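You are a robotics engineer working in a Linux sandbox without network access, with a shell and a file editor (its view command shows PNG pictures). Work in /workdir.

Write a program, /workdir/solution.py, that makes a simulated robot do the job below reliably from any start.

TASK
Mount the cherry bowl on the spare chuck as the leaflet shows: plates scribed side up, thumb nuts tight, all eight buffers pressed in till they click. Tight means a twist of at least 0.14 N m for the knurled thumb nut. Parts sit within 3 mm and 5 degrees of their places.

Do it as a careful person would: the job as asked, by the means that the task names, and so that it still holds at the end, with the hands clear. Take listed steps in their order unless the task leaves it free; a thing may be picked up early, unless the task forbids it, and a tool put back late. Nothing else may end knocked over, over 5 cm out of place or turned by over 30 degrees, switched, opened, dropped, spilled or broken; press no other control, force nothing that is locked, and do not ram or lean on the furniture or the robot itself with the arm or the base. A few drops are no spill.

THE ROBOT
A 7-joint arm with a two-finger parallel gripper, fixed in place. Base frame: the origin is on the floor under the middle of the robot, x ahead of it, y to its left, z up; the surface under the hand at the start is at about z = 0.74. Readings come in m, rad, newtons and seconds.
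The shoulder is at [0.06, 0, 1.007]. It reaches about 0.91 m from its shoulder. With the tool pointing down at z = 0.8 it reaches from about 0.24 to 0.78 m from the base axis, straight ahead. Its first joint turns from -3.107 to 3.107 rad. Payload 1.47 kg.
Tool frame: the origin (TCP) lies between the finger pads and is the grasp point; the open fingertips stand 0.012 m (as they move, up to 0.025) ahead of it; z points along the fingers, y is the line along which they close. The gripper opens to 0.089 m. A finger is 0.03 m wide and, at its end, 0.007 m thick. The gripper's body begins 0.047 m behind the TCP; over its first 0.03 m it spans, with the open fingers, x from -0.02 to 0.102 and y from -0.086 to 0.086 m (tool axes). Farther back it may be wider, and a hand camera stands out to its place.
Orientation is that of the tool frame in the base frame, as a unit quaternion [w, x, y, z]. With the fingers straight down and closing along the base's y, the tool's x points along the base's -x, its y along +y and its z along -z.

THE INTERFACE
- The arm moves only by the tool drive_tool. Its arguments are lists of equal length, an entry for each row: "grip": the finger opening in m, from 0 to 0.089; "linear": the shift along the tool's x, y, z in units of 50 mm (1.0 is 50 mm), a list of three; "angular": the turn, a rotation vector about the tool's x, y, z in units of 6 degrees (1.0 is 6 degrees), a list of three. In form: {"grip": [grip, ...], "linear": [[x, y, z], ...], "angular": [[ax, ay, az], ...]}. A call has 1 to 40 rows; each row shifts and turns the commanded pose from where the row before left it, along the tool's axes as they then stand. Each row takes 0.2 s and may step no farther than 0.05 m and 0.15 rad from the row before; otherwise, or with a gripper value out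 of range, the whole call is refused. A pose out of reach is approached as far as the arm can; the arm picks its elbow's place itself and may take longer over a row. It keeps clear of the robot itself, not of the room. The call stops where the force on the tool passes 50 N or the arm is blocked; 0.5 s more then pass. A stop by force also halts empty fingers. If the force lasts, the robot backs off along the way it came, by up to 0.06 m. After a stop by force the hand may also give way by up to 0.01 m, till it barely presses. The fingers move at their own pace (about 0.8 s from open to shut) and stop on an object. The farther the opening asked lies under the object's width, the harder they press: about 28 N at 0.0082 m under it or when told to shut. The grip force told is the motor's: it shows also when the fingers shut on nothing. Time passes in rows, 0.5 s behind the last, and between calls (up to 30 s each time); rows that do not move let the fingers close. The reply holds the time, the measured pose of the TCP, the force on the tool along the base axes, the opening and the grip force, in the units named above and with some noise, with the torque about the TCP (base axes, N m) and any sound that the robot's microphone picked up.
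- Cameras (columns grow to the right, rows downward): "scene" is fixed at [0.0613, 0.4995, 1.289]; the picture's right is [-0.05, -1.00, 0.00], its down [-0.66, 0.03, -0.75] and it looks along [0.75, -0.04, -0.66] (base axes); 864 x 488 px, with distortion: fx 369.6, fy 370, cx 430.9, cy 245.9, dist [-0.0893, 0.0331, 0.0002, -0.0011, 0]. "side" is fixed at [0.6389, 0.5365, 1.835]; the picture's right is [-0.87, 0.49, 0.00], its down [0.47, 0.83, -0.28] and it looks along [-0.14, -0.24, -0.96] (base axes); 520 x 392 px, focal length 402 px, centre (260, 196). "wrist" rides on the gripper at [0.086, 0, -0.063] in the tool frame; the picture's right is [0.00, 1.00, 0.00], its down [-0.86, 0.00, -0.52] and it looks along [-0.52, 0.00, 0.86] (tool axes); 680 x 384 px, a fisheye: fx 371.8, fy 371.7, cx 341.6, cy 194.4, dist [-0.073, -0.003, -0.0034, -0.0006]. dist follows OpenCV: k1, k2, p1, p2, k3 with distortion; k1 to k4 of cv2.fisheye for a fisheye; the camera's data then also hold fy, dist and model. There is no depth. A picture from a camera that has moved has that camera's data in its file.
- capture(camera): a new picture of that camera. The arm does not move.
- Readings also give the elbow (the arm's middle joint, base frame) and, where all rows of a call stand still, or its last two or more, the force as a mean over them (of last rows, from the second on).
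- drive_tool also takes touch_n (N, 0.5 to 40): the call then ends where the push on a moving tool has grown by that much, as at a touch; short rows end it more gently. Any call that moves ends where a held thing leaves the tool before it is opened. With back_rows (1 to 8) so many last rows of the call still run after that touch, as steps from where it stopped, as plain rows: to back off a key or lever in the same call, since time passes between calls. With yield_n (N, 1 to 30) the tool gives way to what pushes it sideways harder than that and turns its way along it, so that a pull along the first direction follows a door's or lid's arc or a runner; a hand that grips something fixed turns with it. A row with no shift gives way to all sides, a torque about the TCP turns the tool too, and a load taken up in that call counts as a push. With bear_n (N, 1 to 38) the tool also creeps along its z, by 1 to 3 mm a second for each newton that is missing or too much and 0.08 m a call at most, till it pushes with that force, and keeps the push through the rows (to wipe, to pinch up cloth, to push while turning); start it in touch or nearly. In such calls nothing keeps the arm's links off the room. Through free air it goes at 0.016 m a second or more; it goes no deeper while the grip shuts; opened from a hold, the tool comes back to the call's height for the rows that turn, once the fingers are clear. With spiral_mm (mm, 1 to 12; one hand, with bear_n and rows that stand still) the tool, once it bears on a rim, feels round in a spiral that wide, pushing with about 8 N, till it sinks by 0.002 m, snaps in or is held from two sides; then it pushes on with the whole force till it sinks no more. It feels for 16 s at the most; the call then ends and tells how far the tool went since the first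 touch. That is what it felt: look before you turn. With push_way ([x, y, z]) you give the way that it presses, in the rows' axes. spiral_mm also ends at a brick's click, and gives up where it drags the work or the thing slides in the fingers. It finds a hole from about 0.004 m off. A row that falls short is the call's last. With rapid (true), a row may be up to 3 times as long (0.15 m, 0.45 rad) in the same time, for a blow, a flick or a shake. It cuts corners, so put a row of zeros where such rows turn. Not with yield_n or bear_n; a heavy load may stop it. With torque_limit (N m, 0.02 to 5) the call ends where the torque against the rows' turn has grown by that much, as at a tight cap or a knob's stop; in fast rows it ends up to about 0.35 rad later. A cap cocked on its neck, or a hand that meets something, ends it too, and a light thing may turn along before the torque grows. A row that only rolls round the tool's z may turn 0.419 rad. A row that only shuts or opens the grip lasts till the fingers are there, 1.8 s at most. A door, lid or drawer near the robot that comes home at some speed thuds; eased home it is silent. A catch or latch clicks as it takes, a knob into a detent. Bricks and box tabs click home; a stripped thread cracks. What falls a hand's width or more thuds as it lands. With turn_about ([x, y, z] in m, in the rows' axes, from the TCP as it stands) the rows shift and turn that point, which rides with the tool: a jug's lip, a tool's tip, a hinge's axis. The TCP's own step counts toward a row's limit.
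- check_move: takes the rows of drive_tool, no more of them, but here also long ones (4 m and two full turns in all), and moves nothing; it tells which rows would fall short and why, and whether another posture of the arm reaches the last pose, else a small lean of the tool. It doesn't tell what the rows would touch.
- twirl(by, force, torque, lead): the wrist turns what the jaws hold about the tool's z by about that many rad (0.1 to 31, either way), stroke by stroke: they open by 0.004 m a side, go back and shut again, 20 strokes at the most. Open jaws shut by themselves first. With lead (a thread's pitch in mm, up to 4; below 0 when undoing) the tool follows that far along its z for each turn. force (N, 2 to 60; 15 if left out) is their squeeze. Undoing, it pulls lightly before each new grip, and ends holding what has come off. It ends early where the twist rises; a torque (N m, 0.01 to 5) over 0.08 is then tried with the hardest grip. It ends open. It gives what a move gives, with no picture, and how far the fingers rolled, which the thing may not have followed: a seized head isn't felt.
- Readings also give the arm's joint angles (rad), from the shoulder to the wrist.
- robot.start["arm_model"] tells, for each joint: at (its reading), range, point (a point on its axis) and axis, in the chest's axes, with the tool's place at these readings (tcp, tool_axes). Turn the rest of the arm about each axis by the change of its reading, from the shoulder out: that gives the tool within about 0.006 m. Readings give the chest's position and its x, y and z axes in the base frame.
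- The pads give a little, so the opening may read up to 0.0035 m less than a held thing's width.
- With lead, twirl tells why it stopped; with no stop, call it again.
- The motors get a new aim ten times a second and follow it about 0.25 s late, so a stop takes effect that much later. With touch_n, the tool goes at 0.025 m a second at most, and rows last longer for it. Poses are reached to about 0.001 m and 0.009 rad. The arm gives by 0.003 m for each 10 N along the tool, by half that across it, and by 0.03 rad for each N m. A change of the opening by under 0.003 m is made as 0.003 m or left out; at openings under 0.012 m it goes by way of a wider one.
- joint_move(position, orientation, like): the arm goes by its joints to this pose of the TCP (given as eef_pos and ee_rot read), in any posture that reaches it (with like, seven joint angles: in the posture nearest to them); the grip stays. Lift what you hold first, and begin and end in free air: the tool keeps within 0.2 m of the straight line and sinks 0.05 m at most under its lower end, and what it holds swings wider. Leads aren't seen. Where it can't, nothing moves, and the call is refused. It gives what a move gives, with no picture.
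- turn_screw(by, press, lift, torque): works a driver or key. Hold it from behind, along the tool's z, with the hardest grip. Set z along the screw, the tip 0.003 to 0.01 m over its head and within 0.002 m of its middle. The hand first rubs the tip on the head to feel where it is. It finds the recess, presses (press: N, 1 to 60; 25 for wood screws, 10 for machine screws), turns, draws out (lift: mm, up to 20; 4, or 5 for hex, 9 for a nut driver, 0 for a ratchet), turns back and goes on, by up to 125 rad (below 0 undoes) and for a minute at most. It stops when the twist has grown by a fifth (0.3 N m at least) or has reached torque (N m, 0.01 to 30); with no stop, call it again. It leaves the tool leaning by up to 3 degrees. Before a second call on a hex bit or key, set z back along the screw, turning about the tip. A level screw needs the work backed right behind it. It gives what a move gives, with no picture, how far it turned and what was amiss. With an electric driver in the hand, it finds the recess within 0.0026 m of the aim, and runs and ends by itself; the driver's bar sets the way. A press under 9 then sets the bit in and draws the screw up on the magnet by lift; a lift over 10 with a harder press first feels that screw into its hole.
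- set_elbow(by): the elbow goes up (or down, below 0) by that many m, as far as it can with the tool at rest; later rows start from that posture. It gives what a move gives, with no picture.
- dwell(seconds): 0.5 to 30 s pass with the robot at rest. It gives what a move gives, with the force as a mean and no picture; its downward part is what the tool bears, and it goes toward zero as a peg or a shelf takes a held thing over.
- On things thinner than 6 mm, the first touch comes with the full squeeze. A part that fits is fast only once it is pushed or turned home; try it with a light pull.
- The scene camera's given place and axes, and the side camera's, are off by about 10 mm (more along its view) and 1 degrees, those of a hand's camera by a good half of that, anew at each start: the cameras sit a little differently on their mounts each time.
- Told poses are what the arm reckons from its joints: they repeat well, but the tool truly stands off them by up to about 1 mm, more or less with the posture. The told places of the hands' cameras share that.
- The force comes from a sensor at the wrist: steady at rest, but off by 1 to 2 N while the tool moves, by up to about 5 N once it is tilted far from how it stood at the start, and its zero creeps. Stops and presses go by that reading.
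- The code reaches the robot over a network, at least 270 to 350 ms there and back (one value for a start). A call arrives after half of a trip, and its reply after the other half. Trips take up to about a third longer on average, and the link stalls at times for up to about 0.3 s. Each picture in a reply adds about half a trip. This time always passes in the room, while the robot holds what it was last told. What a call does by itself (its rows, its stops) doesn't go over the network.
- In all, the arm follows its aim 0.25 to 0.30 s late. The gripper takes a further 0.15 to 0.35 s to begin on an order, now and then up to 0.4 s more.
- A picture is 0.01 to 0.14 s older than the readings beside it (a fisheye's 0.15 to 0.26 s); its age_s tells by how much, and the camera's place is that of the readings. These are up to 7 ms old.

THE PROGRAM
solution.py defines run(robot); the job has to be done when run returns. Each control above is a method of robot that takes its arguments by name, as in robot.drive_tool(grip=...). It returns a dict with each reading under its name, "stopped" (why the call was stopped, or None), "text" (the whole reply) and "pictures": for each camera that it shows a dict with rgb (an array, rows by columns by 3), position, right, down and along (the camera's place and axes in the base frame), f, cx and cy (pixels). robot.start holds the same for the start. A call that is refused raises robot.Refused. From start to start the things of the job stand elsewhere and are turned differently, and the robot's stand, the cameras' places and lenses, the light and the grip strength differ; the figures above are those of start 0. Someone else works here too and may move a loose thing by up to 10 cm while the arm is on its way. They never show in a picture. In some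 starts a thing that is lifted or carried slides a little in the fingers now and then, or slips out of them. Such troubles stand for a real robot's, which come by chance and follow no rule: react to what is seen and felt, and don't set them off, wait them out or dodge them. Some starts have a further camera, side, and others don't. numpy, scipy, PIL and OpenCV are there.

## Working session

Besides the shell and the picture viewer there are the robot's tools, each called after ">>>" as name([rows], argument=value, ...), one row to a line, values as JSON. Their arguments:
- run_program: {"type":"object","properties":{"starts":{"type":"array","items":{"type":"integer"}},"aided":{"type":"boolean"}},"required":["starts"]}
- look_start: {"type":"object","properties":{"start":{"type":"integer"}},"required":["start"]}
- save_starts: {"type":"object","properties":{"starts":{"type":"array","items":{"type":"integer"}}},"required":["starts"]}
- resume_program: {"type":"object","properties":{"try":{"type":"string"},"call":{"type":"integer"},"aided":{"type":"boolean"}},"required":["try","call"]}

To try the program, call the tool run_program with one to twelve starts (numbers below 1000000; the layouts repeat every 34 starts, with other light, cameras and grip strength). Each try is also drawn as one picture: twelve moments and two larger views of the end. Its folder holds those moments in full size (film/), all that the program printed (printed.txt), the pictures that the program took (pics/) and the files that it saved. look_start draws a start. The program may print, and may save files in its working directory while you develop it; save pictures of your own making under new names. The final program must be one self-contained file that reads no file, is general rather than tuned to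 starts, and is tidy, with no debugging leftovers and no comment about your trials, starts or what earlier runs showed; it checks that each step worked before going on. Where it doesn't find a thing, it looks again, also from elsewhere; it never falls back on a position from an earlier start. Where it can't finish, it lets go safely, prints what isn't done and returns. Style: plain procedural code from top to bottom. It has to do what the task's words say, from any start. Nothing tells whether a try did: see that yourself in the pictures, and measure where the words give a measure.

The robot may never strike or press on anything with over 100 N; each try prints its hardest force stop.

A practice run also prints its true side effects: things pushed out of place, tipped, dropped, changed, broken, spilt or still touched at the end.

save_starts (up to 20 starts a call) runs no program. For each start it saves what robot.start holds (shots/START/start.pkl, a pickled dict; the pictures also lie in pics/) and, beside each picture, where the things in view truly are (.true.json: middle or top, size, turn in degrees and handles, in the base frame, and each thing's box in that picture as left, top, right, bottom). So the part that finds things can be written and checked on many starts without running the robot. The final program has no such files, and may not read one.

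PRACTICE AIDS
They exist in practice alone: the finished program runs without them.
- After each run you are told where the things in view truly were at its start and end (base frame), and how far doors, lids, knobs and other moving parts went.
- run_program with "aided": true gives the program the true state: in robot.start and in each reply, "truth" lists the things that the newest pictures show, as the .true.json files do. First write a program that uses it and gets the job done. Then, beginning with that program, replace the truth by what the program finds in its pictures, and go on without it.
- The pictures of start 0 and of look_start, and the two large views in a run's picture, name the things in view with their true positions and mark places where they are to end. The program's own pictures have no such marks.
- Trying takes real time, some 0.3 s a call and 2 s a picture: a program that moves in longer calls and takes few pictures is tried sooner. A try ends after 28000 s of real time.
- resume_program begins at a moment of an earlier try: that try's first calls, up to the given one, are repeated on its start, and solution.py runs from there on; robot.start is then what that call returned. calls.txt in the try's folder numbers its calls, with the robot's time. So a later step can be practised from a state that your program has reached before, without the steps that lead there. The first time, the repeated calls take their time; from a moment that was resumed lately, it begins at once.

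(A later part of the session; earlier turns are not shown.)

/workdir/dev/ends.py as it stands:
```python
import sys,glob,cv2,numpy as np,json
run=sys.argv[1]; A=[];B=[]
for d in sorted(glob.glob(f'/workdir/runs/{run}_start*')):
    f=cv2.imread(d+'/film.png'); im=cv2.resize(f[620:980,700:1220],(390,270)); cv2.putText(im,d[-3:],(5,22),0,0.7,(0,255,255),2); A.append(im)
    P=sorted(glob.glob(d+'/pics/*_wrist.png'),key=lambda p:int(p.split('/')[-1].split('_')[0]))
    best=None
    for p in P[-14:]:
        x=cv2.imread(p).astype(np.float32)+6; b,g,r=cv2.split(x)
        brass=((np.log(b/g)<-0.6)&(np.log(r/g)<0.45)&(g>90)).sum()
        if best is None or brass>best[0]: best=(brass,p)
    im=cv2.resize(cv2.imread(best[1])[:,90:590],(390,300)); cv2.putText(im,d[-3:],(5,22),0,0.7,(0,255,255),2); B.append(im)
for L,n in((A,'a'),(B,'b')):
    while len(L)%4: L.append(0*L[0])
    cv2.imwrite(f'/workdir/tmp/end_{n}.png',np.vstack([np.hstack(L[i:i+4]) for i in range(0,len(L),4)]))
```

>>> run_program(starts=[177,178,179,180,181,182,183,184,185,186,187,188])

```text
start 177: the program ran to its end; ended at 2538 s after 684 calls; force stops 0; side effects: none; picture: runs/047_start177/film.png
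truly, at the start (base frame, m): quarter plate middle [0.221, 0.517, 0.746], turned -39.0 degrees; quarter plate middle [0.353, 0.261, 0.746], turned -70.0 degrees; quarter plate middle [0.091, 0.592, 0.746], turned 24.0 degrees; quarter plate middle [0.345, 0.625, 0.746], turned -154.0 degrees; padded support plug middle [0.446, 0.23, 0.775], turned -111.0 degrees; upturned cherry bowl middle [0.592, 0.071, 0.769], turned -122.0 degrees; knurled thumb nut middle [0.369, 0.475, 0.747], turned -96.0 degrees; knurled thumb nut middle [0.255, 0.338, 0.747], turned 10.0 degrees; knurled thumb nut middle [0.179, 0.72, 0.747], turned 79.0 degrees; knurled thumb nut middle [0.261, 0.682, 0.747], turned -175.0 degrees; rubber buffer middle [0.528, 0.167, 0.749], turned -3.0 degrees; rubber buffer middle [0.435, 0.534, 0.749], turned 4.0 degrees; rubber buffer middle [0.662, 0.381, 0.749], turned 107.0 degrees; rubber buffer middle [0.699, 0.18, 0.749], turned -75.0 degrees; rubber buffer middle [0.59, 0.259, 0.749], turned 42.0 degrees; rubber buffer middle [0.543, 0.373, 0.749], turned -121.0 degrees
truly, at the end (base frame, m): quarter plate middle [0.492, 0.365, 0.812], turned -45.0 degrees; quarter plate middle [0.491, 0.438, 0.812], turned 45.0 degrees; quarter plate middle [0.417, 0.439, 0.812], turned 136.0 degrees; quarter plate middle [0.417, 0.365, 0.812], turned -135.0 degrees; padded support plug middle [0.454, 0.401, 0.819], turned -110.0 degrees; upturned cherry bowl middle [0.454, 0.4, 0.847], turned -77.0 degrees; knurled thumb nut middle [0.426, 0.43, 0.825], turned -128.0 degrees; knurled thumb nut middle [0.483, 0.373, 0.825], turned 22.0 degrees; knurled thumb nut middle [0.483, 0.43, 0.825], turned 155.0 degrees; rubber buffer middle [0.426, 0.333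, 0.824], turned -106.0 degrees; rubber buffer middle [0.482, 0.47, 0.824], turned 11.0 degrees; rubber buffer middle [0.426, 0.47, 0.824], turned 132.0 degrees; rubber buffer middle [0.523, 0.373, 0.824], turned -30.0 degrees; rubber buffer middle [0.386, 0.43, 0.824], turned 175.0 degrees; rubber buffer middle [0.483, 0.333, 0.824], turned -93.0 degrees; rubber buffer middle [0.522, 0.43, 0.824], turned 167.0 degrees
Setback: the buffer slipped out of the fingers.
Setback: the nut slipped out of the fingers.
Setback: the buffer slipped out of the fingers.
The bowl is mounted.

start 178: the program ran to its end; ended at 2257 s after 611 calls; force stops 0; side effects: none; picture: runs/047_start178/film.png
truly, at the start (base frame, m): quarter plate middle [0.418, 0.582, 0.746], turned -129.0 degrees; quarter plate middle [0.306, 0.525, 0.746], turned -31.0 degrees; quarter plate middle [0.126, 0.525, 0.746], turned 56.0 degrees; quarter plate middle [0.258, 0.754, 0.746], turned 115.0 degrees; padded support plug middle [0.65, 0.131, 0.775], turned -138.0 degrees; upturned cherry bowl middle [0.35, 0.296, 0.769], turned -138.0 degrees; knurled thumb nut middle [0.173, 0.656, 0.747], turned 39.0 degrees; knurled thumb nut middle [0.072, 0.7, 0.747], turned -86.0 degrees; knurled thumb nut middle [0.23, 0.392, 0.747], turned -162.0 degrees; knurled thumb nut middle [0.138, 0.694, 0.747], turned -132.0 degrees; rubber buffer middle [0.757, 0.399, 0.749], turned 61.0 degrees; rubber buffer middle [0.509, 0.453, 0.749], turned 12.0 degrees; rubber buffer middle [0.439, 0.21, 0.749], turned -70.0 degrees; rubber buffer middle [0.462, 0.323, 0.749], turned 108.0 degrees; rubber buffer middle [0.533, 0.459, 0.749], turned -60.0 degrees; rubber buffer middle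 [0.594, 0.173, 0.749], turned -24.0 degrees
truly, at the end (base frame, m): quarter plate middle [0.382, 0.4, 0.812], turned -135.0 degrees; quarter plate middle [0.456, 0.4, 0.812], turned -45.0 degrees; quarter plate middle [0.456, 0.474, 0.812], turned 45.0 degrees; quarter plate middle [0.382, 0.474, 0.812], turned 136.0 degrees; padded support plug middle [0.418, 0.436, 0.819], turned -123.0 degrees; upturned cherry bowl middle [0.418, 0.436, 0.847], turned -128.0 degrees; knurled thumb nut middle [0.391, 0.465, 0.825], turned 2.0 degrees; knurled thumb nut middle [0.447, 0.408, 0.825], turned -138.0 degrees; knurled thumb nut middle [0.391, 0.408, 0.825], turned 179.0 degrees; knurled thumb nut middle [0.447, 0.465, 0.825], turned -167.0 degrees; rubber buffer middle [0.39, 0.506, 0.824], turned 107.0 degrees; rubber buffer middle [0.39, 0.369, 0.824], turned 118.0 degrees; rubber buffer middle [0.448, 0.368, 0.824], turned -61.0 degrees; rubber buffer middle [0.487, 0.465, 0.824], turned -100.0 degrees; rubber buffer middle [0.351, 0.465, 0.824], turned 160.0 degrees; rubber buffer middle [0.351, 0.409, 0.824], turned -176.0 degrees
Setback: the buffer is not where it was.
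The bowl is mounted.

start 179: the program ran to its end; ended at 2084 s after 555 calls; force stops 0; side effects: none; picture: runs/047_start179/film.png
truly, at the start (base frame, m): quarter plate middle [0.372, 0.295, 0.746], turned -128.0 degrees; quarter plate middle [0.403, 0.605, 0.746], turned -17.0 degrees; quarter plate middle [0.089, 0.634, 0.746], turned 167.0 degrees; quarter plate middle [0.222, 0.724, 0.746], turned 6.0 degrees; padded support plug middle [0.435, 0.501, 0.775], turned -160.0 degrees; upturned cherry bowl middle [0.553, 0.134, 0.769], turned -37.0 degrees; knurled thumb nut middle [0.326, 0.472, 0.747], turned 72.0 degrees; knurled thumb nut middle [0.285, 0.525, 0.747], turned 142.0 degrees; knurled thumb nut middle [0.139, 0.502, 0.747], turned 178.0 degrees; knurled thumb nut middle [0.246, 0.457, 0.747], turned -143.0 degrees; rubber buffer middle [0.485, 0.223, 0.749], turned 50.0 degrees; rubber buffer middle [0.568, 0.418, 0.749], turned -170.0 degrees; rubber buffer middle [0.505, 0.299, 0.749], turned -170.0 degrees; rubber buffer middle [0.477, 0.539, 0.749], turned -121.0 degrees; rubber buffer middle [0.722, 0.33, 0.749], turned -21.0 degrees; rubber buffer middle [0.62, 0.4, 0.749], turned -122.0 degrees
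truly, at the end (base frame, m): quarter plate middle [0.417, 0.439, 0.812], turned 135.0 degrees; quarter plate middle [0.491, 0.365, 0.812], turned -45.0 degrees; quarter plate middle [0.491, 0.439, 0.812], turned 46.0 degrees; quarter plate middle [0.418, 0.365, 0.812], turned -136.0 degrees; padded support plug middle [0.454, 0.401, 0.819], turned 178.0 degrees; upturned cherry bowl middle [0.454, 0.401, 0.847], turned -7.0 degrees; knurled thumb nut middle [0.426, 0.43, 0.825], turned 51.0 degrees; knurled thumb nut middle [0.426, 0.373, 0.825], turned 119.0 degrees; knurled thumb nut middle [0.483, 0.373, 0.825], turned 126.0 degrees; knurled thumb nut middle [0.483, 0.43, 0.825], turned -180.0 degrees; rubber buffer middle [0.483, 0.333, 0.824], turned -60.0 degrees; rubber buffer middle [0.426, 0.333, 0.824], turned -95.0 degrees; rubber buffer middle [0.386, 0.373, 0.824], turned -155.0 degrees; rubber buffer middle [0.386, 0.43, 0.824], turned -175.0 degrees; rubber buffer middle [0.482, 0.47, 0.824], turned -171.0 degrees; rubber buffer middle [0.426, 0.47, 0.824], turned 109.0 degrees
The bowl is mounted.

start 180: the program ran to its end; ended at 2391 s after 662 calls; force stops 0; side effects: none; picture: runs/047_start180/film.png
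truly, at the start (base frame, m): quarter plate middle [0.357, 0.374, 0.746], turned 122.0 degrees; quarter plate middle [0.596, 0.468, 0.746], turned 113.0 degrees; quarter plate middle [0.423, 0.54, 0.746], turned 6.0 degrees; quarter plate middle [0.485, 0.222, 0.746], turned -147.0 degrees; padded support plug middle [0.593, 0.008, 0.775], turned -8.0 degrees; upturned cherry bowl middle [0.338, -0.202, 0.769], turned 112.0 degrees; knurled thumb nut middle [0.382, 0.07, 0.747], turned -173.0 degrees; knurled thumb nut middle [0.554, 0.339, 0.747], turned -153.0 degrees; knurled thumb nut middle [0.306, 0.14, 0.747], turned -116.0 degrees; knurled thumb nut middle [0.353, 0.49, 0.747], turned 101.0 degrees; rubber buffer middle [0.415, 0.005, 0.749], turned 92.0 degrees; rubber buffer middle [0.326, 0.057, 0.749], turned 82.0 degrees; rubber buffer middle [0.536, -0.28, 0.749], turned 13.0 degrees; rubber buffer middle [0.62, 0.116, 0.749], turned 22.0 degrees; rubber buffer middle [0.723, -0.316, 0.749], turned 119.0 degrees; rubber buffer middle [0.481, -0.055, 0.749], turned 71.0 degrees
truly, at the end (base frame, m): quarter plate middle [0.557, 0.063, 0.812], turned 1.0 degrees; quarter plate middle [0.505, 0.115, 0.812], turned 90.0 degrees; quarter plate middle [0.505, 0.011, 0.812], turned -90.0 degrees; quarter plate middle [0.452, 0.063, 0.812], turned -180.0 degrees; padded support plug middle [0.504, 0.063, 0.819], turned 5.0 degrees; upturned cherry bowl middle [0.504, 0.063, 0.847], turned 157.0 degrees; knurled thumb nut middle [0.465, 0.063, 0.825], turned 162.0 degrees; knurled thumb nut middle [0.545, 0.063, 0.825], turned 152.0 degrees; knurled thumb nut middle [0.505, 0.103, 0.825], turned -152.0 degrees; knurled thumb nut middle [0.505, 0.023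, 0.825], turned 14.0 degrees; rubber buffer middle [0.573, 0.091, 0.824], turned -34.0 degrees; rubber buffer middle [0.477, 0.131, 0.824], turned -38.0 degrees; rubber buffer middle [0.436, 0.034, 0.824], turned -34.0 degrees; rubber buffer middle [0.534, 0.131, 0.824], turned 49.0 degrees; rubber buffer middle [0.574, 0.035, 0.824], turned -29.0 degrees; rubber buffer middle [0.477, -0.005, 0.824], turned -92.0 degrees
Setback: the plug slipped out of the fingers.
Setback: the plate is not where it was.
Setback: the buffer slipped out of the fingers.
Setback: the buffer slipped out of the fingers.
Setback: the buffer slipped out of the fingers.
Setback: the arm did not get to its goal (out of reach).
The bowl is mounted.

start 181: the program ran to its end; ended at 2045 s after 548 calls; force stops 0; side effects: none; picture: runs/047_start181/film.png
truly, at the start (base frame, m): quarter plate middle [0.531, 0.177, 0.746], turned -32.0 degrees; quarter plate middle [0.438, 0.061, 0.746], turned 89.0 degrees; quarter plate middle [0.672, 0.08, 0.746], turned 12.0 degrees; quarter plate middle [0.548, 0.441, 0.746], turned -150.0 degrees; padded support plug middle [0.459, -0.129, 0.775], turned -116.0 degrees; upturned cherry bowl middle [0.415, -0.367, 0.769], turned -28.0 degrees; knurled thumb nut middle [0.617, 0.304, 0.747], turned 124.0 degrees; knurled thumb nut middle [0.57, 0.065, 0.747], turned 62.0 degrees; knurled thumb nut middle [0.377, 0.168, 0.747], turned 121.0 degrees; knurled thumb nut middle [0.629, 0.254, 0.747], turned 180.0 degrees; rubber buffer middle [0.553, -0.146, 0.749], turned -86.0 degrees; rubber buffer middle [0.609, -0.433, 0.749], turned 59.0 degrees; rubber buffer middle [0.643, -0.16, 0.749], turned 133.0 degrees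; rubber buffer middle [0.452, -0.02, 0.749], turned -41.0 degrees; rubber buffer middle [0.38, -0.181, 0.749], turned 26.0 degrees; rubber buffer middle [0.501, -0.228, 0.749], turned 175.0 degrees
truly, at the end (base frame, m): quarter plate middle [0.555, -0.089, 0.812], turned -90.0 degrees; quarter plate middle [0.607, -0.037, 0.812], turned 0.0 degrees; quarter plate middle [0.503, -0.038, 0.812], turned -180.0 degrees; quarter plate middle [0.555, 0.015, 0.812], turned 90.0 degrees; padded support plug middle [0.554, -0.037, 0.819], turned -114.0 degrees; upturned cherry bowl middle [0.554, -0.038, 0.847], turned 17.0 degrees; knurled thumb nut middle [0.555, -0.077, 0.825], turned 87.0 degrees; knurled thumb nut middle [0.555, 0.003, 0.825], turned 66.0 degrees; knurled thumb nut middle [0.515, -0.037, 0.825], turned 45.0 degrees; knurled thumb nut middle [0.595, -0.037, 0.825], turned 159.0 degrees; rubber buffer middle [0.527, -0.105, 0.824], turned -129.0 degrees; rubber buffer middle [0.584, -0.105, 0.824], turned -63.0 degrees; rubber buffer middle [0.583, 0.031, 0.824], turned 62.0 degrees; rubber buffer middle [0.526, 0.031, 0.824], turned 113.0 degrees; rubber buffer middle [0.624, -0.009, 0.824], turned -48.0 degrees; rubber buffer middle [0.487, -0.009, 0.824], turned 159.0 degrees
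The bowl is mounted.

start 182: the program ran to its end; ended at 1965 s after 514 calls; force stops 0; side effects: none; picture: runs/047_start182/film.png
truly, at the start (base frame, m): quarter plate middle [0.433, 0.356, 0.746], turned -33.0 degrees; quarter plate middle [0.475, 0.202, 0.746], turned 60.0 degrees; quarter plate middle [0.411, 0.566, 0.746], turned -72.0 degrees; quarter plate middle [0.628, 0.332, 0.746], turned -6.0 degrees; padded support plug middle [0.603, 0.117, 0.775], turned -61.0 degrees; upturned cherry bowl middle [0.41, -0.255, 0.769], turned -31.0 degrees; knurled thumb nut middle [0.583, 0.431, 0.747], turned -22.0 degrees; knurled thumb nut middle [0.335, 0.436, 0.747], turned 98.0 degrees; knurled thumb nut middle [0.51, 0.49, 0.747], turned -102.0 degrees; knurled thumb nut middle [0.332, 0.197, 0.747], turned -35.0 degrees; rubber buffer middle [0.371, 0.252, 0.749], turned 70.0 degrees; rubber buffer middle [0.699, -0.231, 0.749], turned -142.0 degrees; rubber buffer middle [0.617, -0.287, 0.749], turned -2.0 degrees; rubber buffer middle [0.594, -0.005, 0.749], turned -47.0 degrees; rubber buffer middle [0.357, 0.027, 0.749], turned -166.0 degrees; rubber buffer middle [0.455, -0.001, 0.749], turned -13.0 degrees
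truly, at the end (base frame, m): quarter plate middle [0.557, 0.063, 0.812], turned 0.0 degrees; quarter plate middle [0.505, 0.01, 0.812], turned -91.0 degrees; quarter plate middle [0.505, 0.115, 0.812], turned 90.0 degrees; quarter plate middle [0.453, 0.062, 0.812], turned 180.0 degrees; padded support plug middle [0.504, 0.062, 0.819], turned -91.0 degrees; upturned cherry bowl middle [0.504, 0.063, 0.847], turned 14.0 degrees; knurled thumb nut middle [0.505, 0.103, 0.825], turned -59.0 degrees; knurled thumb nut middle [0.545, 0.063, 0.825], turned 38.0 degrees; knurled thumb nut middle [0.505, 0.023, 0.825], turned -154.0 degrees; knurled thumb nut middle [0.465, 0.063, 0.825], turned -77.0 degrees; rubber buffer middle [0.533, 0.131, 0.824], turned 60.0 degrees; rubber buffer middle [0.573, 0.035, 0.824], turned -15.0 degrees; rubber buffer middle [0.437, 0.091, 0.824], turned 139.0 degrees; rubber buffer middle [0.534, -0.006, 0.824], turned -48.0 degrees; rubber buffer middle [0.437, 0.034, 0.824], turned -139.0 degrees; rubber buffer middle [0.477, -0.006, 0.824], turned -95.0 degrees
The bowl is mounted.

start 183: the program ran to its end; ended at 2242 s after 595 calls; force stops 0; side effects: none; picture: runs/047_start183/film.png
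truly, at the start (base frame, m): quarter plate middle [0.351, 0.313, 0.746], turned 1.0 degrees; quarter plate middle [0.636, -0.023, 0.746], turned -84.0 degrees; quarter plate middle [0.618, 0.357, 0.746], turned -117.0 degrees; quarter plate middle [0.65, 0.128, 0.746], turned -97.0 degrees; padded support plug middle [0.62, -0.482, 0.775], turned -160.0 degrees; upturned cherry bowl middle [0.437, -0.467, 0.769], turned 11.0 degrees; knurled thumb nut middle [0.407, -0.005, 0.747], turned -137.0 degrees; knurled thumb nut middle [0.559, 0.203, 0.747], turned -71.0 degrees; knurled thumb nut middle [0.362, 0.159, 0.747], turned 126.0 degrees; knurled thumb nut middle [0.447, 0.297, 0.747], turned -137.0 degrees; rubber buffer middle [0.417, -0.094, 0.749], turned 87.0 degrees; rubber buffer middle [0.676, -0.151, 0.749], turned 24.0 degrees; rubber buffer middle [0.697, -0.364, 0.749], turned 44.0 degrees; rubber buffer middle [0.419, -0.323, 0.749], turned 145.0 degrees; rubber buffer middle [0.663, -0.223, 0.749], turned -154.0 degrees; rubber buffer middle [0.569, -0.239, 0.749], turned 34.0 degrees
truly, at the end (base frame, m): quarter plate middle [0.607, -0.138, 0.812], turned 1.0 degrees; quarter plate middle [0.555, -0.189, 0.812], turned -90.0 degrees; quarter plate middle [0.555, -0.085, 0.812], turned 90.0 degrees; quarter plate middle [0.503, -0.138, 0.812], turned 180.0 degrees; padded support plug middle [0.554, -0.137, 0.819], turned -157.0 degrees; upturned cherry bowl middle [0.554, -0.137, 0.847], turned 56.0 degrees; knurled thumb nut middle [0.515, -0.137, 0.825], turned -158.0 degrees; knurled thumb nut middle [0.555, -0.097, 0.825], turned -104.0 degrees; knurled thumb nut middle [0.595, -0.137, 0.825], turned 90.0 degrees; knurled thumb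 nut middle [0.555, -0.177, 0.825], turned 157.0 degrees; rubber buffer middle [0.487, -0.166, 0.824], turned -149.0 degrees; rubber buffer middle [0.583, -0.069, 0.824], turned -59.0 degrees; rubber buffer middle [0.584, -0.206, 0.824], turned -154.0 degrees; rubber buffer middle [0.526, -0.069, 0.824], turned 130.0 degrees; rubber buffer middle [0.527, -0.205, 0.824], turned -115.0 degrees; rubber buffer middle [0.624, -0.166, 0.824], turned -125.0 degrees
Setback: the buffer is not where it was.
The bowl is mounted.

start 184: the program ran to its end; ended at 2491 s after 673 calls; force stops 0; side effects: none; picture: runs/047_start184/film.png
truly, at the start (base frame, m): quarter plate middle [0.356, 0.017, 0.746], turned -121.0 degrees; quarter plate middle [0.484, 0.108, 0.746], turned -3.0 degrees; quarter plate middle [0.524, 0.442, 0.746], turned 165.0 degrees; quarter plate middle [0.711, 0.348, 0.746], turned -149.0 degrees; padded support plug middle [0.628, 0.073, 0.775], turned 85.0 degrees; upturned cherry bowl middle [0.35, -0.359, 0.769], turned 109.0 degrees; knurled thumb nut middle [0.458, 0.235, 0.747], turned -171.0 degrees; knurled thumb nut middle [0.404, 0.279, 0.747], turned -91.0 degrees; knurled thumb nut middle [0.293, 0.404, 0.747], turned 24.0 degrees; knurled thumb nut middle [0.574, 0.195, 0.747], turned 175.0 degrees; rubber buffer middle [0.457, -0.128, 0.749], turned -21.0 degrees; rubber buffer middle [0.692, -0.346, 0.749], turned 151.0 degrees; rubber buffer middle [0.644, -0.181, 0.749], turned -134.0 degrees; rubber buffer middle [0.374, -0.21, 0.749], turned -99.0 degrees; rubber buffer middle [0.327, -0.23, 0.749], turned 149.0 degrees; rubber buffer middle [0.642, -0.419, 0.749], turned 3.0 degrees
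truly, at the end (base frame, m): quarter plate middle [0.557, -0.038, 0.812], turned 1.0 degrees; quarter plate middle [0.505, -0.09, 0.812], turned -90.0 degrees; quarter plate middle [0.453, -0.038, 0.812], turned 180.0 degrees; quarter plate middle [0.505, 0.015, 0.812], turned 90.0 degrees; padded support plug middle [0.504, -0.037, 0.819], turned 71.0 degrees; upturned cherry bowl middle [0.505, -0.038, 0.847], turned 154.0 degrees; knurled thumb nut middle [0.465, -0.037, 0.825], turned 117.0 degrees; knurled thumb nut middle [0.545, -0.037, 0.825], turned -143.0 degrees; knurled thumb nut middle [0.505, -0.077, 0.825], turned -50.0 degrees; knurled thumb nut middle [0.505, 0.003, 0.825], turned 147.0 degrees; rubber buffer middle [0.534, -0.106, 0.824], turned -1.0 degrees; rubber buffer middle [0.533, 0.031, 0.824], turned 73.0 degrees; rubber buffer middle [0.573, -0.009, 0.824], turned 16.0 degrees; rubber buffer middle [0.476, 0.031, 0.824], turned 121.0 degrees; rubber buffer middle [0.437, -0.066, 0.824], turned -139.0 degrees; rubber buffer middle [0.437, -0.009, 0.824], turned -178.0 degrees
Setback: the buffer is not where it was.
Setback: the plate slipped out of the fingers.
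Setback: the nut slipped out of the fingers.
Setback: the buffer slipped out of the fingers.
Setback: the buffer slipped out of the fingers.
The bowl is mounted.

start 185: the program ran to its end; ended at 1998 s after 519 calls; force stops 0; side effects: none; picture: runs/047_start185/film.png
truly, at the start (base frame, m): quarter plate middle [0.398, 0.106, 0.746], turned 37.0 degrees; quarter plate middle [0.377, 0.406, 0.746], turned 157.0 degrees; quarter plate middle [0.508, 0.255, 0.746], turned 86.0 degrees; quarter plate middle [0.558, 0.412, 0.746], turned 180.0 degrees; padded support plug middle [0.609, -0.145, 0.775], turned 86.0 degrees; upturned cherry bowl middle [0.35, -0.085, 0.769], turned -83.0 degrees; knurled thumb nut middle [0.607, 0.268, 0.747], turned 90.0 degrees; knurled thumb nut middle [0.494, 0.111, 0.747], turned -92.0 degrees; knurled thumb nut middle [0.375, 0.215, 0.747], turned -146.0 degrees; knurled thumb nut middle [0.536, 0.088, 0.747], turned 158.0 degrees; rubber buffer middle [0.424, -0.074, 0.749], turned -6.0 degrees; rubber buffer middle [0.775, -0.309, 0.749], turned 76.0 degrees; rubber buffer middle [0.637, -0.061, 0.749], turned 72.0 degrees; rubber buffer middle [0.553, -0.391, 0.749], turned 41.0 degrees; rubber buffer middle [0.381, -0.208, 0.749], turned -11.0 degrees; rubber buffer middle [0.454, -0.347, 0.749], turned -11.0 degrees
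truly, at the end (base frame, m): quarter plate middle [0.557, -0.037, 0.812], turned -1.0 degrees; quarter plate middle [0.505, 0.015, 0.812], turned 90.0 degrees; quarter plate middle [0.505, -0.089, 0.812], turned -90.0 degrees; quarter plate middle [0.453, -0.037, 0.812], turned -180.0 degrees; padded support plug middle [0.504, -0.037, 0.819], turned 86.0 degrees; upturned cherry bowl middle [0.504, -0.037, 0.847], turned -78.0 degrees; knurled thumb nut middle [0.505, -0.077, 0.825], turned 54.0 degrees; knurled thumb nut middle [0.465, -0.037, 0.825], turned -113.0 degrees; knurled thumb nut middle [0.545, -0.037, 0.825], turned 161.0 degrees; knurled thumb nut middle [0.505, 0.003, 0.825], turned 138.0 degrees; rubber buffer middle [0.437, -0.009, 0.824], turned -40.0 degrees; rubber buffer middle [0.534, 0.032, 0.824], turned 86.0 degrees; rubber buffer middle [0.573, -0.065, 0.824], turned -29.0 degrees; rubber buffer middle [0.477, 0.031, 0.824], turned 95.0 degrees; rubber buffer middle [0.574, -0.009, 0.824], turned 17.0 degrees; rubber buffer middle [0.476, -0.105, 0.824], turned -105.0 degrees
The bowl is mounted.

start 186: the program ran to its end; ended at 2038 s after 543 calls; force stops 0; side effects: none; picture: runs/047_start186/film.png
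truly, at the start (base frame, m): quarter plate middle [0.298, 0.235, 0.746], turned 36.0 degrees; quarter plate middle [0.428, 0.419, 0.746], turned -120.0 degrees; quarter plate middle [0.177, 0.385, 0.746], turned 132.0 degrees; quarter plate middle [0.386, 0.698, 0.746], turned 5.0 degrees; padded support plug middle [0.396, 0.179, 0.775], turned -129.0 degrees; upturned cherry bowl middle [0.65, 0.005, 0.769], turned 143.0 degrees; knurled thumb nut middle [0.112, 0.464, 0.747], turned 61.0 degrees; knurled thumb nut middle [0.419, 0.552, 0.747], turned 42.0 degrees; knurled thumb nut middle [0.315, 0.5, 0.747], turned -110.0 degrees; knurled thumb nut middle [0.096, 0.408, 0.747], turned 135.0 degrees; rubber buffer middle [0.506, 0.137, 0.749], turned 92.0 degrees; rubber buffer middle [0.861, 0.114, 0.749], turned -5.0 degrees; rubber buffer middle [0.565, 0.099, 0.749], turned 169.0 degrees; rubber buffer middle [0.549, 0.411, 0.749], turned 28.0 degrees; rubber buffer middle [0.38, 0.122, 0.749], turned 134.0 degrees; rubber buffer middle [0.775, 0.269, 0.749], turned -142.0 degrees
truly, at the end (base frame, m): quarter plate middle [0.526, 0.332, 0.812], turned 45.0 degrees; quarter plate middle [0.527, 0.259, 0.812], turned -45.0 degrees; quarter plate middle [0.453, 0.258, 0.812], turned -136.0 degrees; quarter plate middle [0.453, 0.332, 0.812], turned 135.0 degrees; padded support plug middle [0.489, 0.295, 0.819], turned -128.0 degrees; upturned cherry bowl middle [0.489, 0.295, 0.847], turned 173.0 degrees; knurled thumb nut middle [0.518, 0.267, 0.825], turned 13.0 degrees; knurled thumb nut middle [0.461, 0.323, 0.825], turned 21.0 degrees; knurled thumb nut middle [0.518, 0.323, 0.825], turned -143.0 degrees; knurled thumb nut middle [0.461, 0.267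, 0.825], turned 84.0 degrees; rubber buffer middle [0.518, 0.227, 0.824], turned -70.0 degrees; rubber buffer middle [0.518, 0.363, 0.824], turned 94.0 degrees; rubber buffer middle [0.422, 0.267, 0.824], turned -174.0 degrees; rubber buffer middle [0.462, 0.364, 0.824], turned 116.0 degrees; rubber buffer middle [0.422, 0.324, 0.824], turned 155.0 degrees; rubber buffer middle [0.558, 0.267, 0.824], turned -30.0 degrees
The bowl is mounted.

start 187: the program ran to its end; ended at 2862 s after 824 calls; force stops 0; side effects: none; picture: runs/047_start187/film.png
truly, at the start (base frame, m): quarter plate middle [0.118, 0.571, 0.746], turned -142.0 degrees; quarter plate middle [0.324, 0.54, 0.746], turned 134.0 degrees; quarter plate middle [0.254, 0.361, 0.746], turned -130.0 degrees; quarter plate middle [0.233, 0.635, 0.746], turned -59.0 degrees; padded support plug middle [0.339, 0.302, 0.775], turned -141.0 degrees; upturned cherry bowl middle [0.522, 0.112, 0.769], turned 110.0 degrees; knurled thumb nut middle [0.043, 0.736, 0.747], turned 20.0 degrees; knurled thumb nut middle [0.184, 0.727, 0.747], turned -90.0 degrees; knurled thumb nut middle [0.315, 0.417, 0.747], turned 42.0 degrees; knurled thumb nut middle [0.128, 0.457, 0.747], turned 122.0 degrees; rubber buffer middle [0.349, 0.246, 0.749], turned 77.0 degrees; rubber buffer middle [0.428, 0.235, 0.749], turned 24.0 degrees; rubber buffer middle [0.505, 0.38, 0.749], turned -142.0 degrees; rubber buffer middle [0.427, 0.327, 0.749], turned 167.0 degrees; rubber buffer middle [0.516, 0.297, 0.749], turned 168.0 degrees; rubber buffer middle [0.813, 0.258, 0.749], turned -72.0 degrees
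truly, at the end (base frame, m): quarter plate middle [0.382, 0.474, 0.812], turned 135.0 degrees; quarter plate middle [0.382, 0.4, 0.812], turned -135.0 degrees; quarter plate middle [0.456, 0.474, 0.812], turned 45.0 degrees; quarter plate middle [0.456, 0.4, 0.812], turned -45.0 degrees; padded support plug middle [0.419, 0.436, 0.819], turned -141.0 degrees; upturned cherry bowl middle [0.418, 0.436, 0.847], turned 140.0 degrees; knurled thumb nut middle [0.447, 0.408, 0.825], turned -57.0 degrees; knurled thumb nut middle [0.447, 0.465, 0.825], turned 157.0 degrees; knurled thumb nut middle [0.391, 0.465, 0.825], turned 29.0 degrees; knurled thumb nut middle [0.391, 0.408, 0.825], turned 87.0 degrees; rubber buffer middle [0.35, 0.409, 0.824], turned -178.0 degrees; rubber buffer middle [0.39, 0.368, 0.824], turned -80.0 degrees; rubber buffer middle [0.448, 0.368, 0.824], turned -88.0 degrees; rubber buffer middle [0.351, 0.465, 0.824], turned -171.0 degrees; rubber buffer middle [0.447, 0.505, 0.824], turned 144.0 degrees; rubber buffer middle [0.487, 0.465, 0.824], turned -127.0 degrees
Setback: the plate slipped out of the fingers.
Setback: the nut slipped out of the fingers.
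Setback: the nut slipped out of the fingers.
Setback: the nut slipped out of the fingers.
Setback: the nut is not where it was.
Setback: the buffer would not go in.
Setback: the buffer slipped out of the fingers.
Setback: the buffer slipped out of the fingers.
The bowl is mounted.

start 188: the program ran to its end; ended at 2200 s after 608 calls; force stops 0; side effects: none; picture: runs/047_start188/film.png
truly, at the start (base frame, m): quarter plate middle [0.463, -0.27, 0.746], turned 176.0 degrees; quarter plate middle [0.63, -0.44, 0.746], turned -6.0 degrees; quarter plate middle [0.672, -0.231, 0.746], turned 95.0 degrees; quarter plate middle [0.743, -0.036, 0.746], turned -133.0 degrees; padded support plug middle [0.506, -0.38, 0.775], turned -152.0 degrees; upturned cherry bowl middle [0.129, -0.613, 0.769], turned -3.0 degrees; knurled thumb nut middle [0.588, -0.117, 0.747], turned -46.0 degrees; knurled thumb nut middle [0.771, -0.173, 0.747], turned 39.0 degrees; knurled thumb nut middle [0.711, -0.326, 0.747], turned 8.0 degrees; knurled thumb nut middle [0.54, -0.102, 0.747], turned 163.0 degrees; rubber buffer middle [0.388, -0.407, 0.749], turned -170.0 degrees; rubber buffer middle [0.378, -0.488, 0.749], turned -77.0 degrees; rubber buffer middle [0.219, -0.711, 0.749], turned 49.0 degrees; rubber buffer middle [0.298, -0.813, 0.749], turned 122.0 degrees; rubber buffer middle [0.348, -0.341, 0.749], turned -26.0 degrees; rubber buffer middle [0.262, -0.39, 0.749], turned -131.0 degrees
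truly, at the end (base frame, m): quarter plate middle [0.509, -0.492, 0.812], turned -45.0 degrees; quarter plate middle [0.435, -0.417, 0.812], turned 135.0 degrees; quarter plate middle [0.509, -0.418, 0.812], turned 45.0 degrees; quarter plate middle [0.435, -0.491, 0.812], turned -135.0 degrees; padded support plug middle [0.471, -0.454, 0.819], turned 155.0 degrees; upturned cherry bowl middle [0.471, -0.454, 0.847], turned 42.0 degrees; knurled thumb nut middle [0.5, -0.426, 0.825], turned -97.0 degrees; knurled thumb nut middle [0.444, -0.483, 0.825], turned -23.0 degrees; knurled thumb nut middle [0.5, -0.483, 0.825], turned -21.0 degrees; knurled thumb nut middle [0.444, -0.426, 0.825], turned 113.0 degrees; rubber buffer middle [0.404, -0.426, 0.824], turned 152.0 degrees; rubber buffer middle [0.541, -0.426, 0.824], turned 34.0 degrees; rubber buffer middle [0.444, -0.386, 0.824], turned 106.0 degrees; rubber buffer middle [0.5, -0.386, 0.824], turned 58.0 degrees; rubber buffer middle [0.444, -0.523, 0.824], turned -147.0 degrees; rubber buffer middle [0.404, -0.483, 0.824], turned -152.0 degrees
Setback: the nut slipped out of the fingers.
The bowl is mounted.
```

```bash
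cd /workdir && python3 - <<'E'
s=open('dev/ends.py').read()
s=s.replace("brass=((np.log(b/g)<-0.6)&(np.log(r/g)<0.45)&(g>90)).sum()","""m=((np.log(b/g)<-0.5)&(np.log(r/g)<0.45)&(g>60)); o=(np.log(r/g)>0.65)
        cnt=lambda k:(cv2.connectedComponentsWithStats(cv2.morphologyEx(np.uint8(k),cv2.MORPH_OPEN,np.ones((7,7))))[2][1:,4]>120).sum()
        brass=3*min(cnt(m),4)+min(cnt(o),8)+0.01*P.index(p)""").replace("P[-14:]","P[-9:-3]")
open('dev/ends.py','w').write(s)
E
python3 dev/ends.py 047
```

```text
(no output)
```

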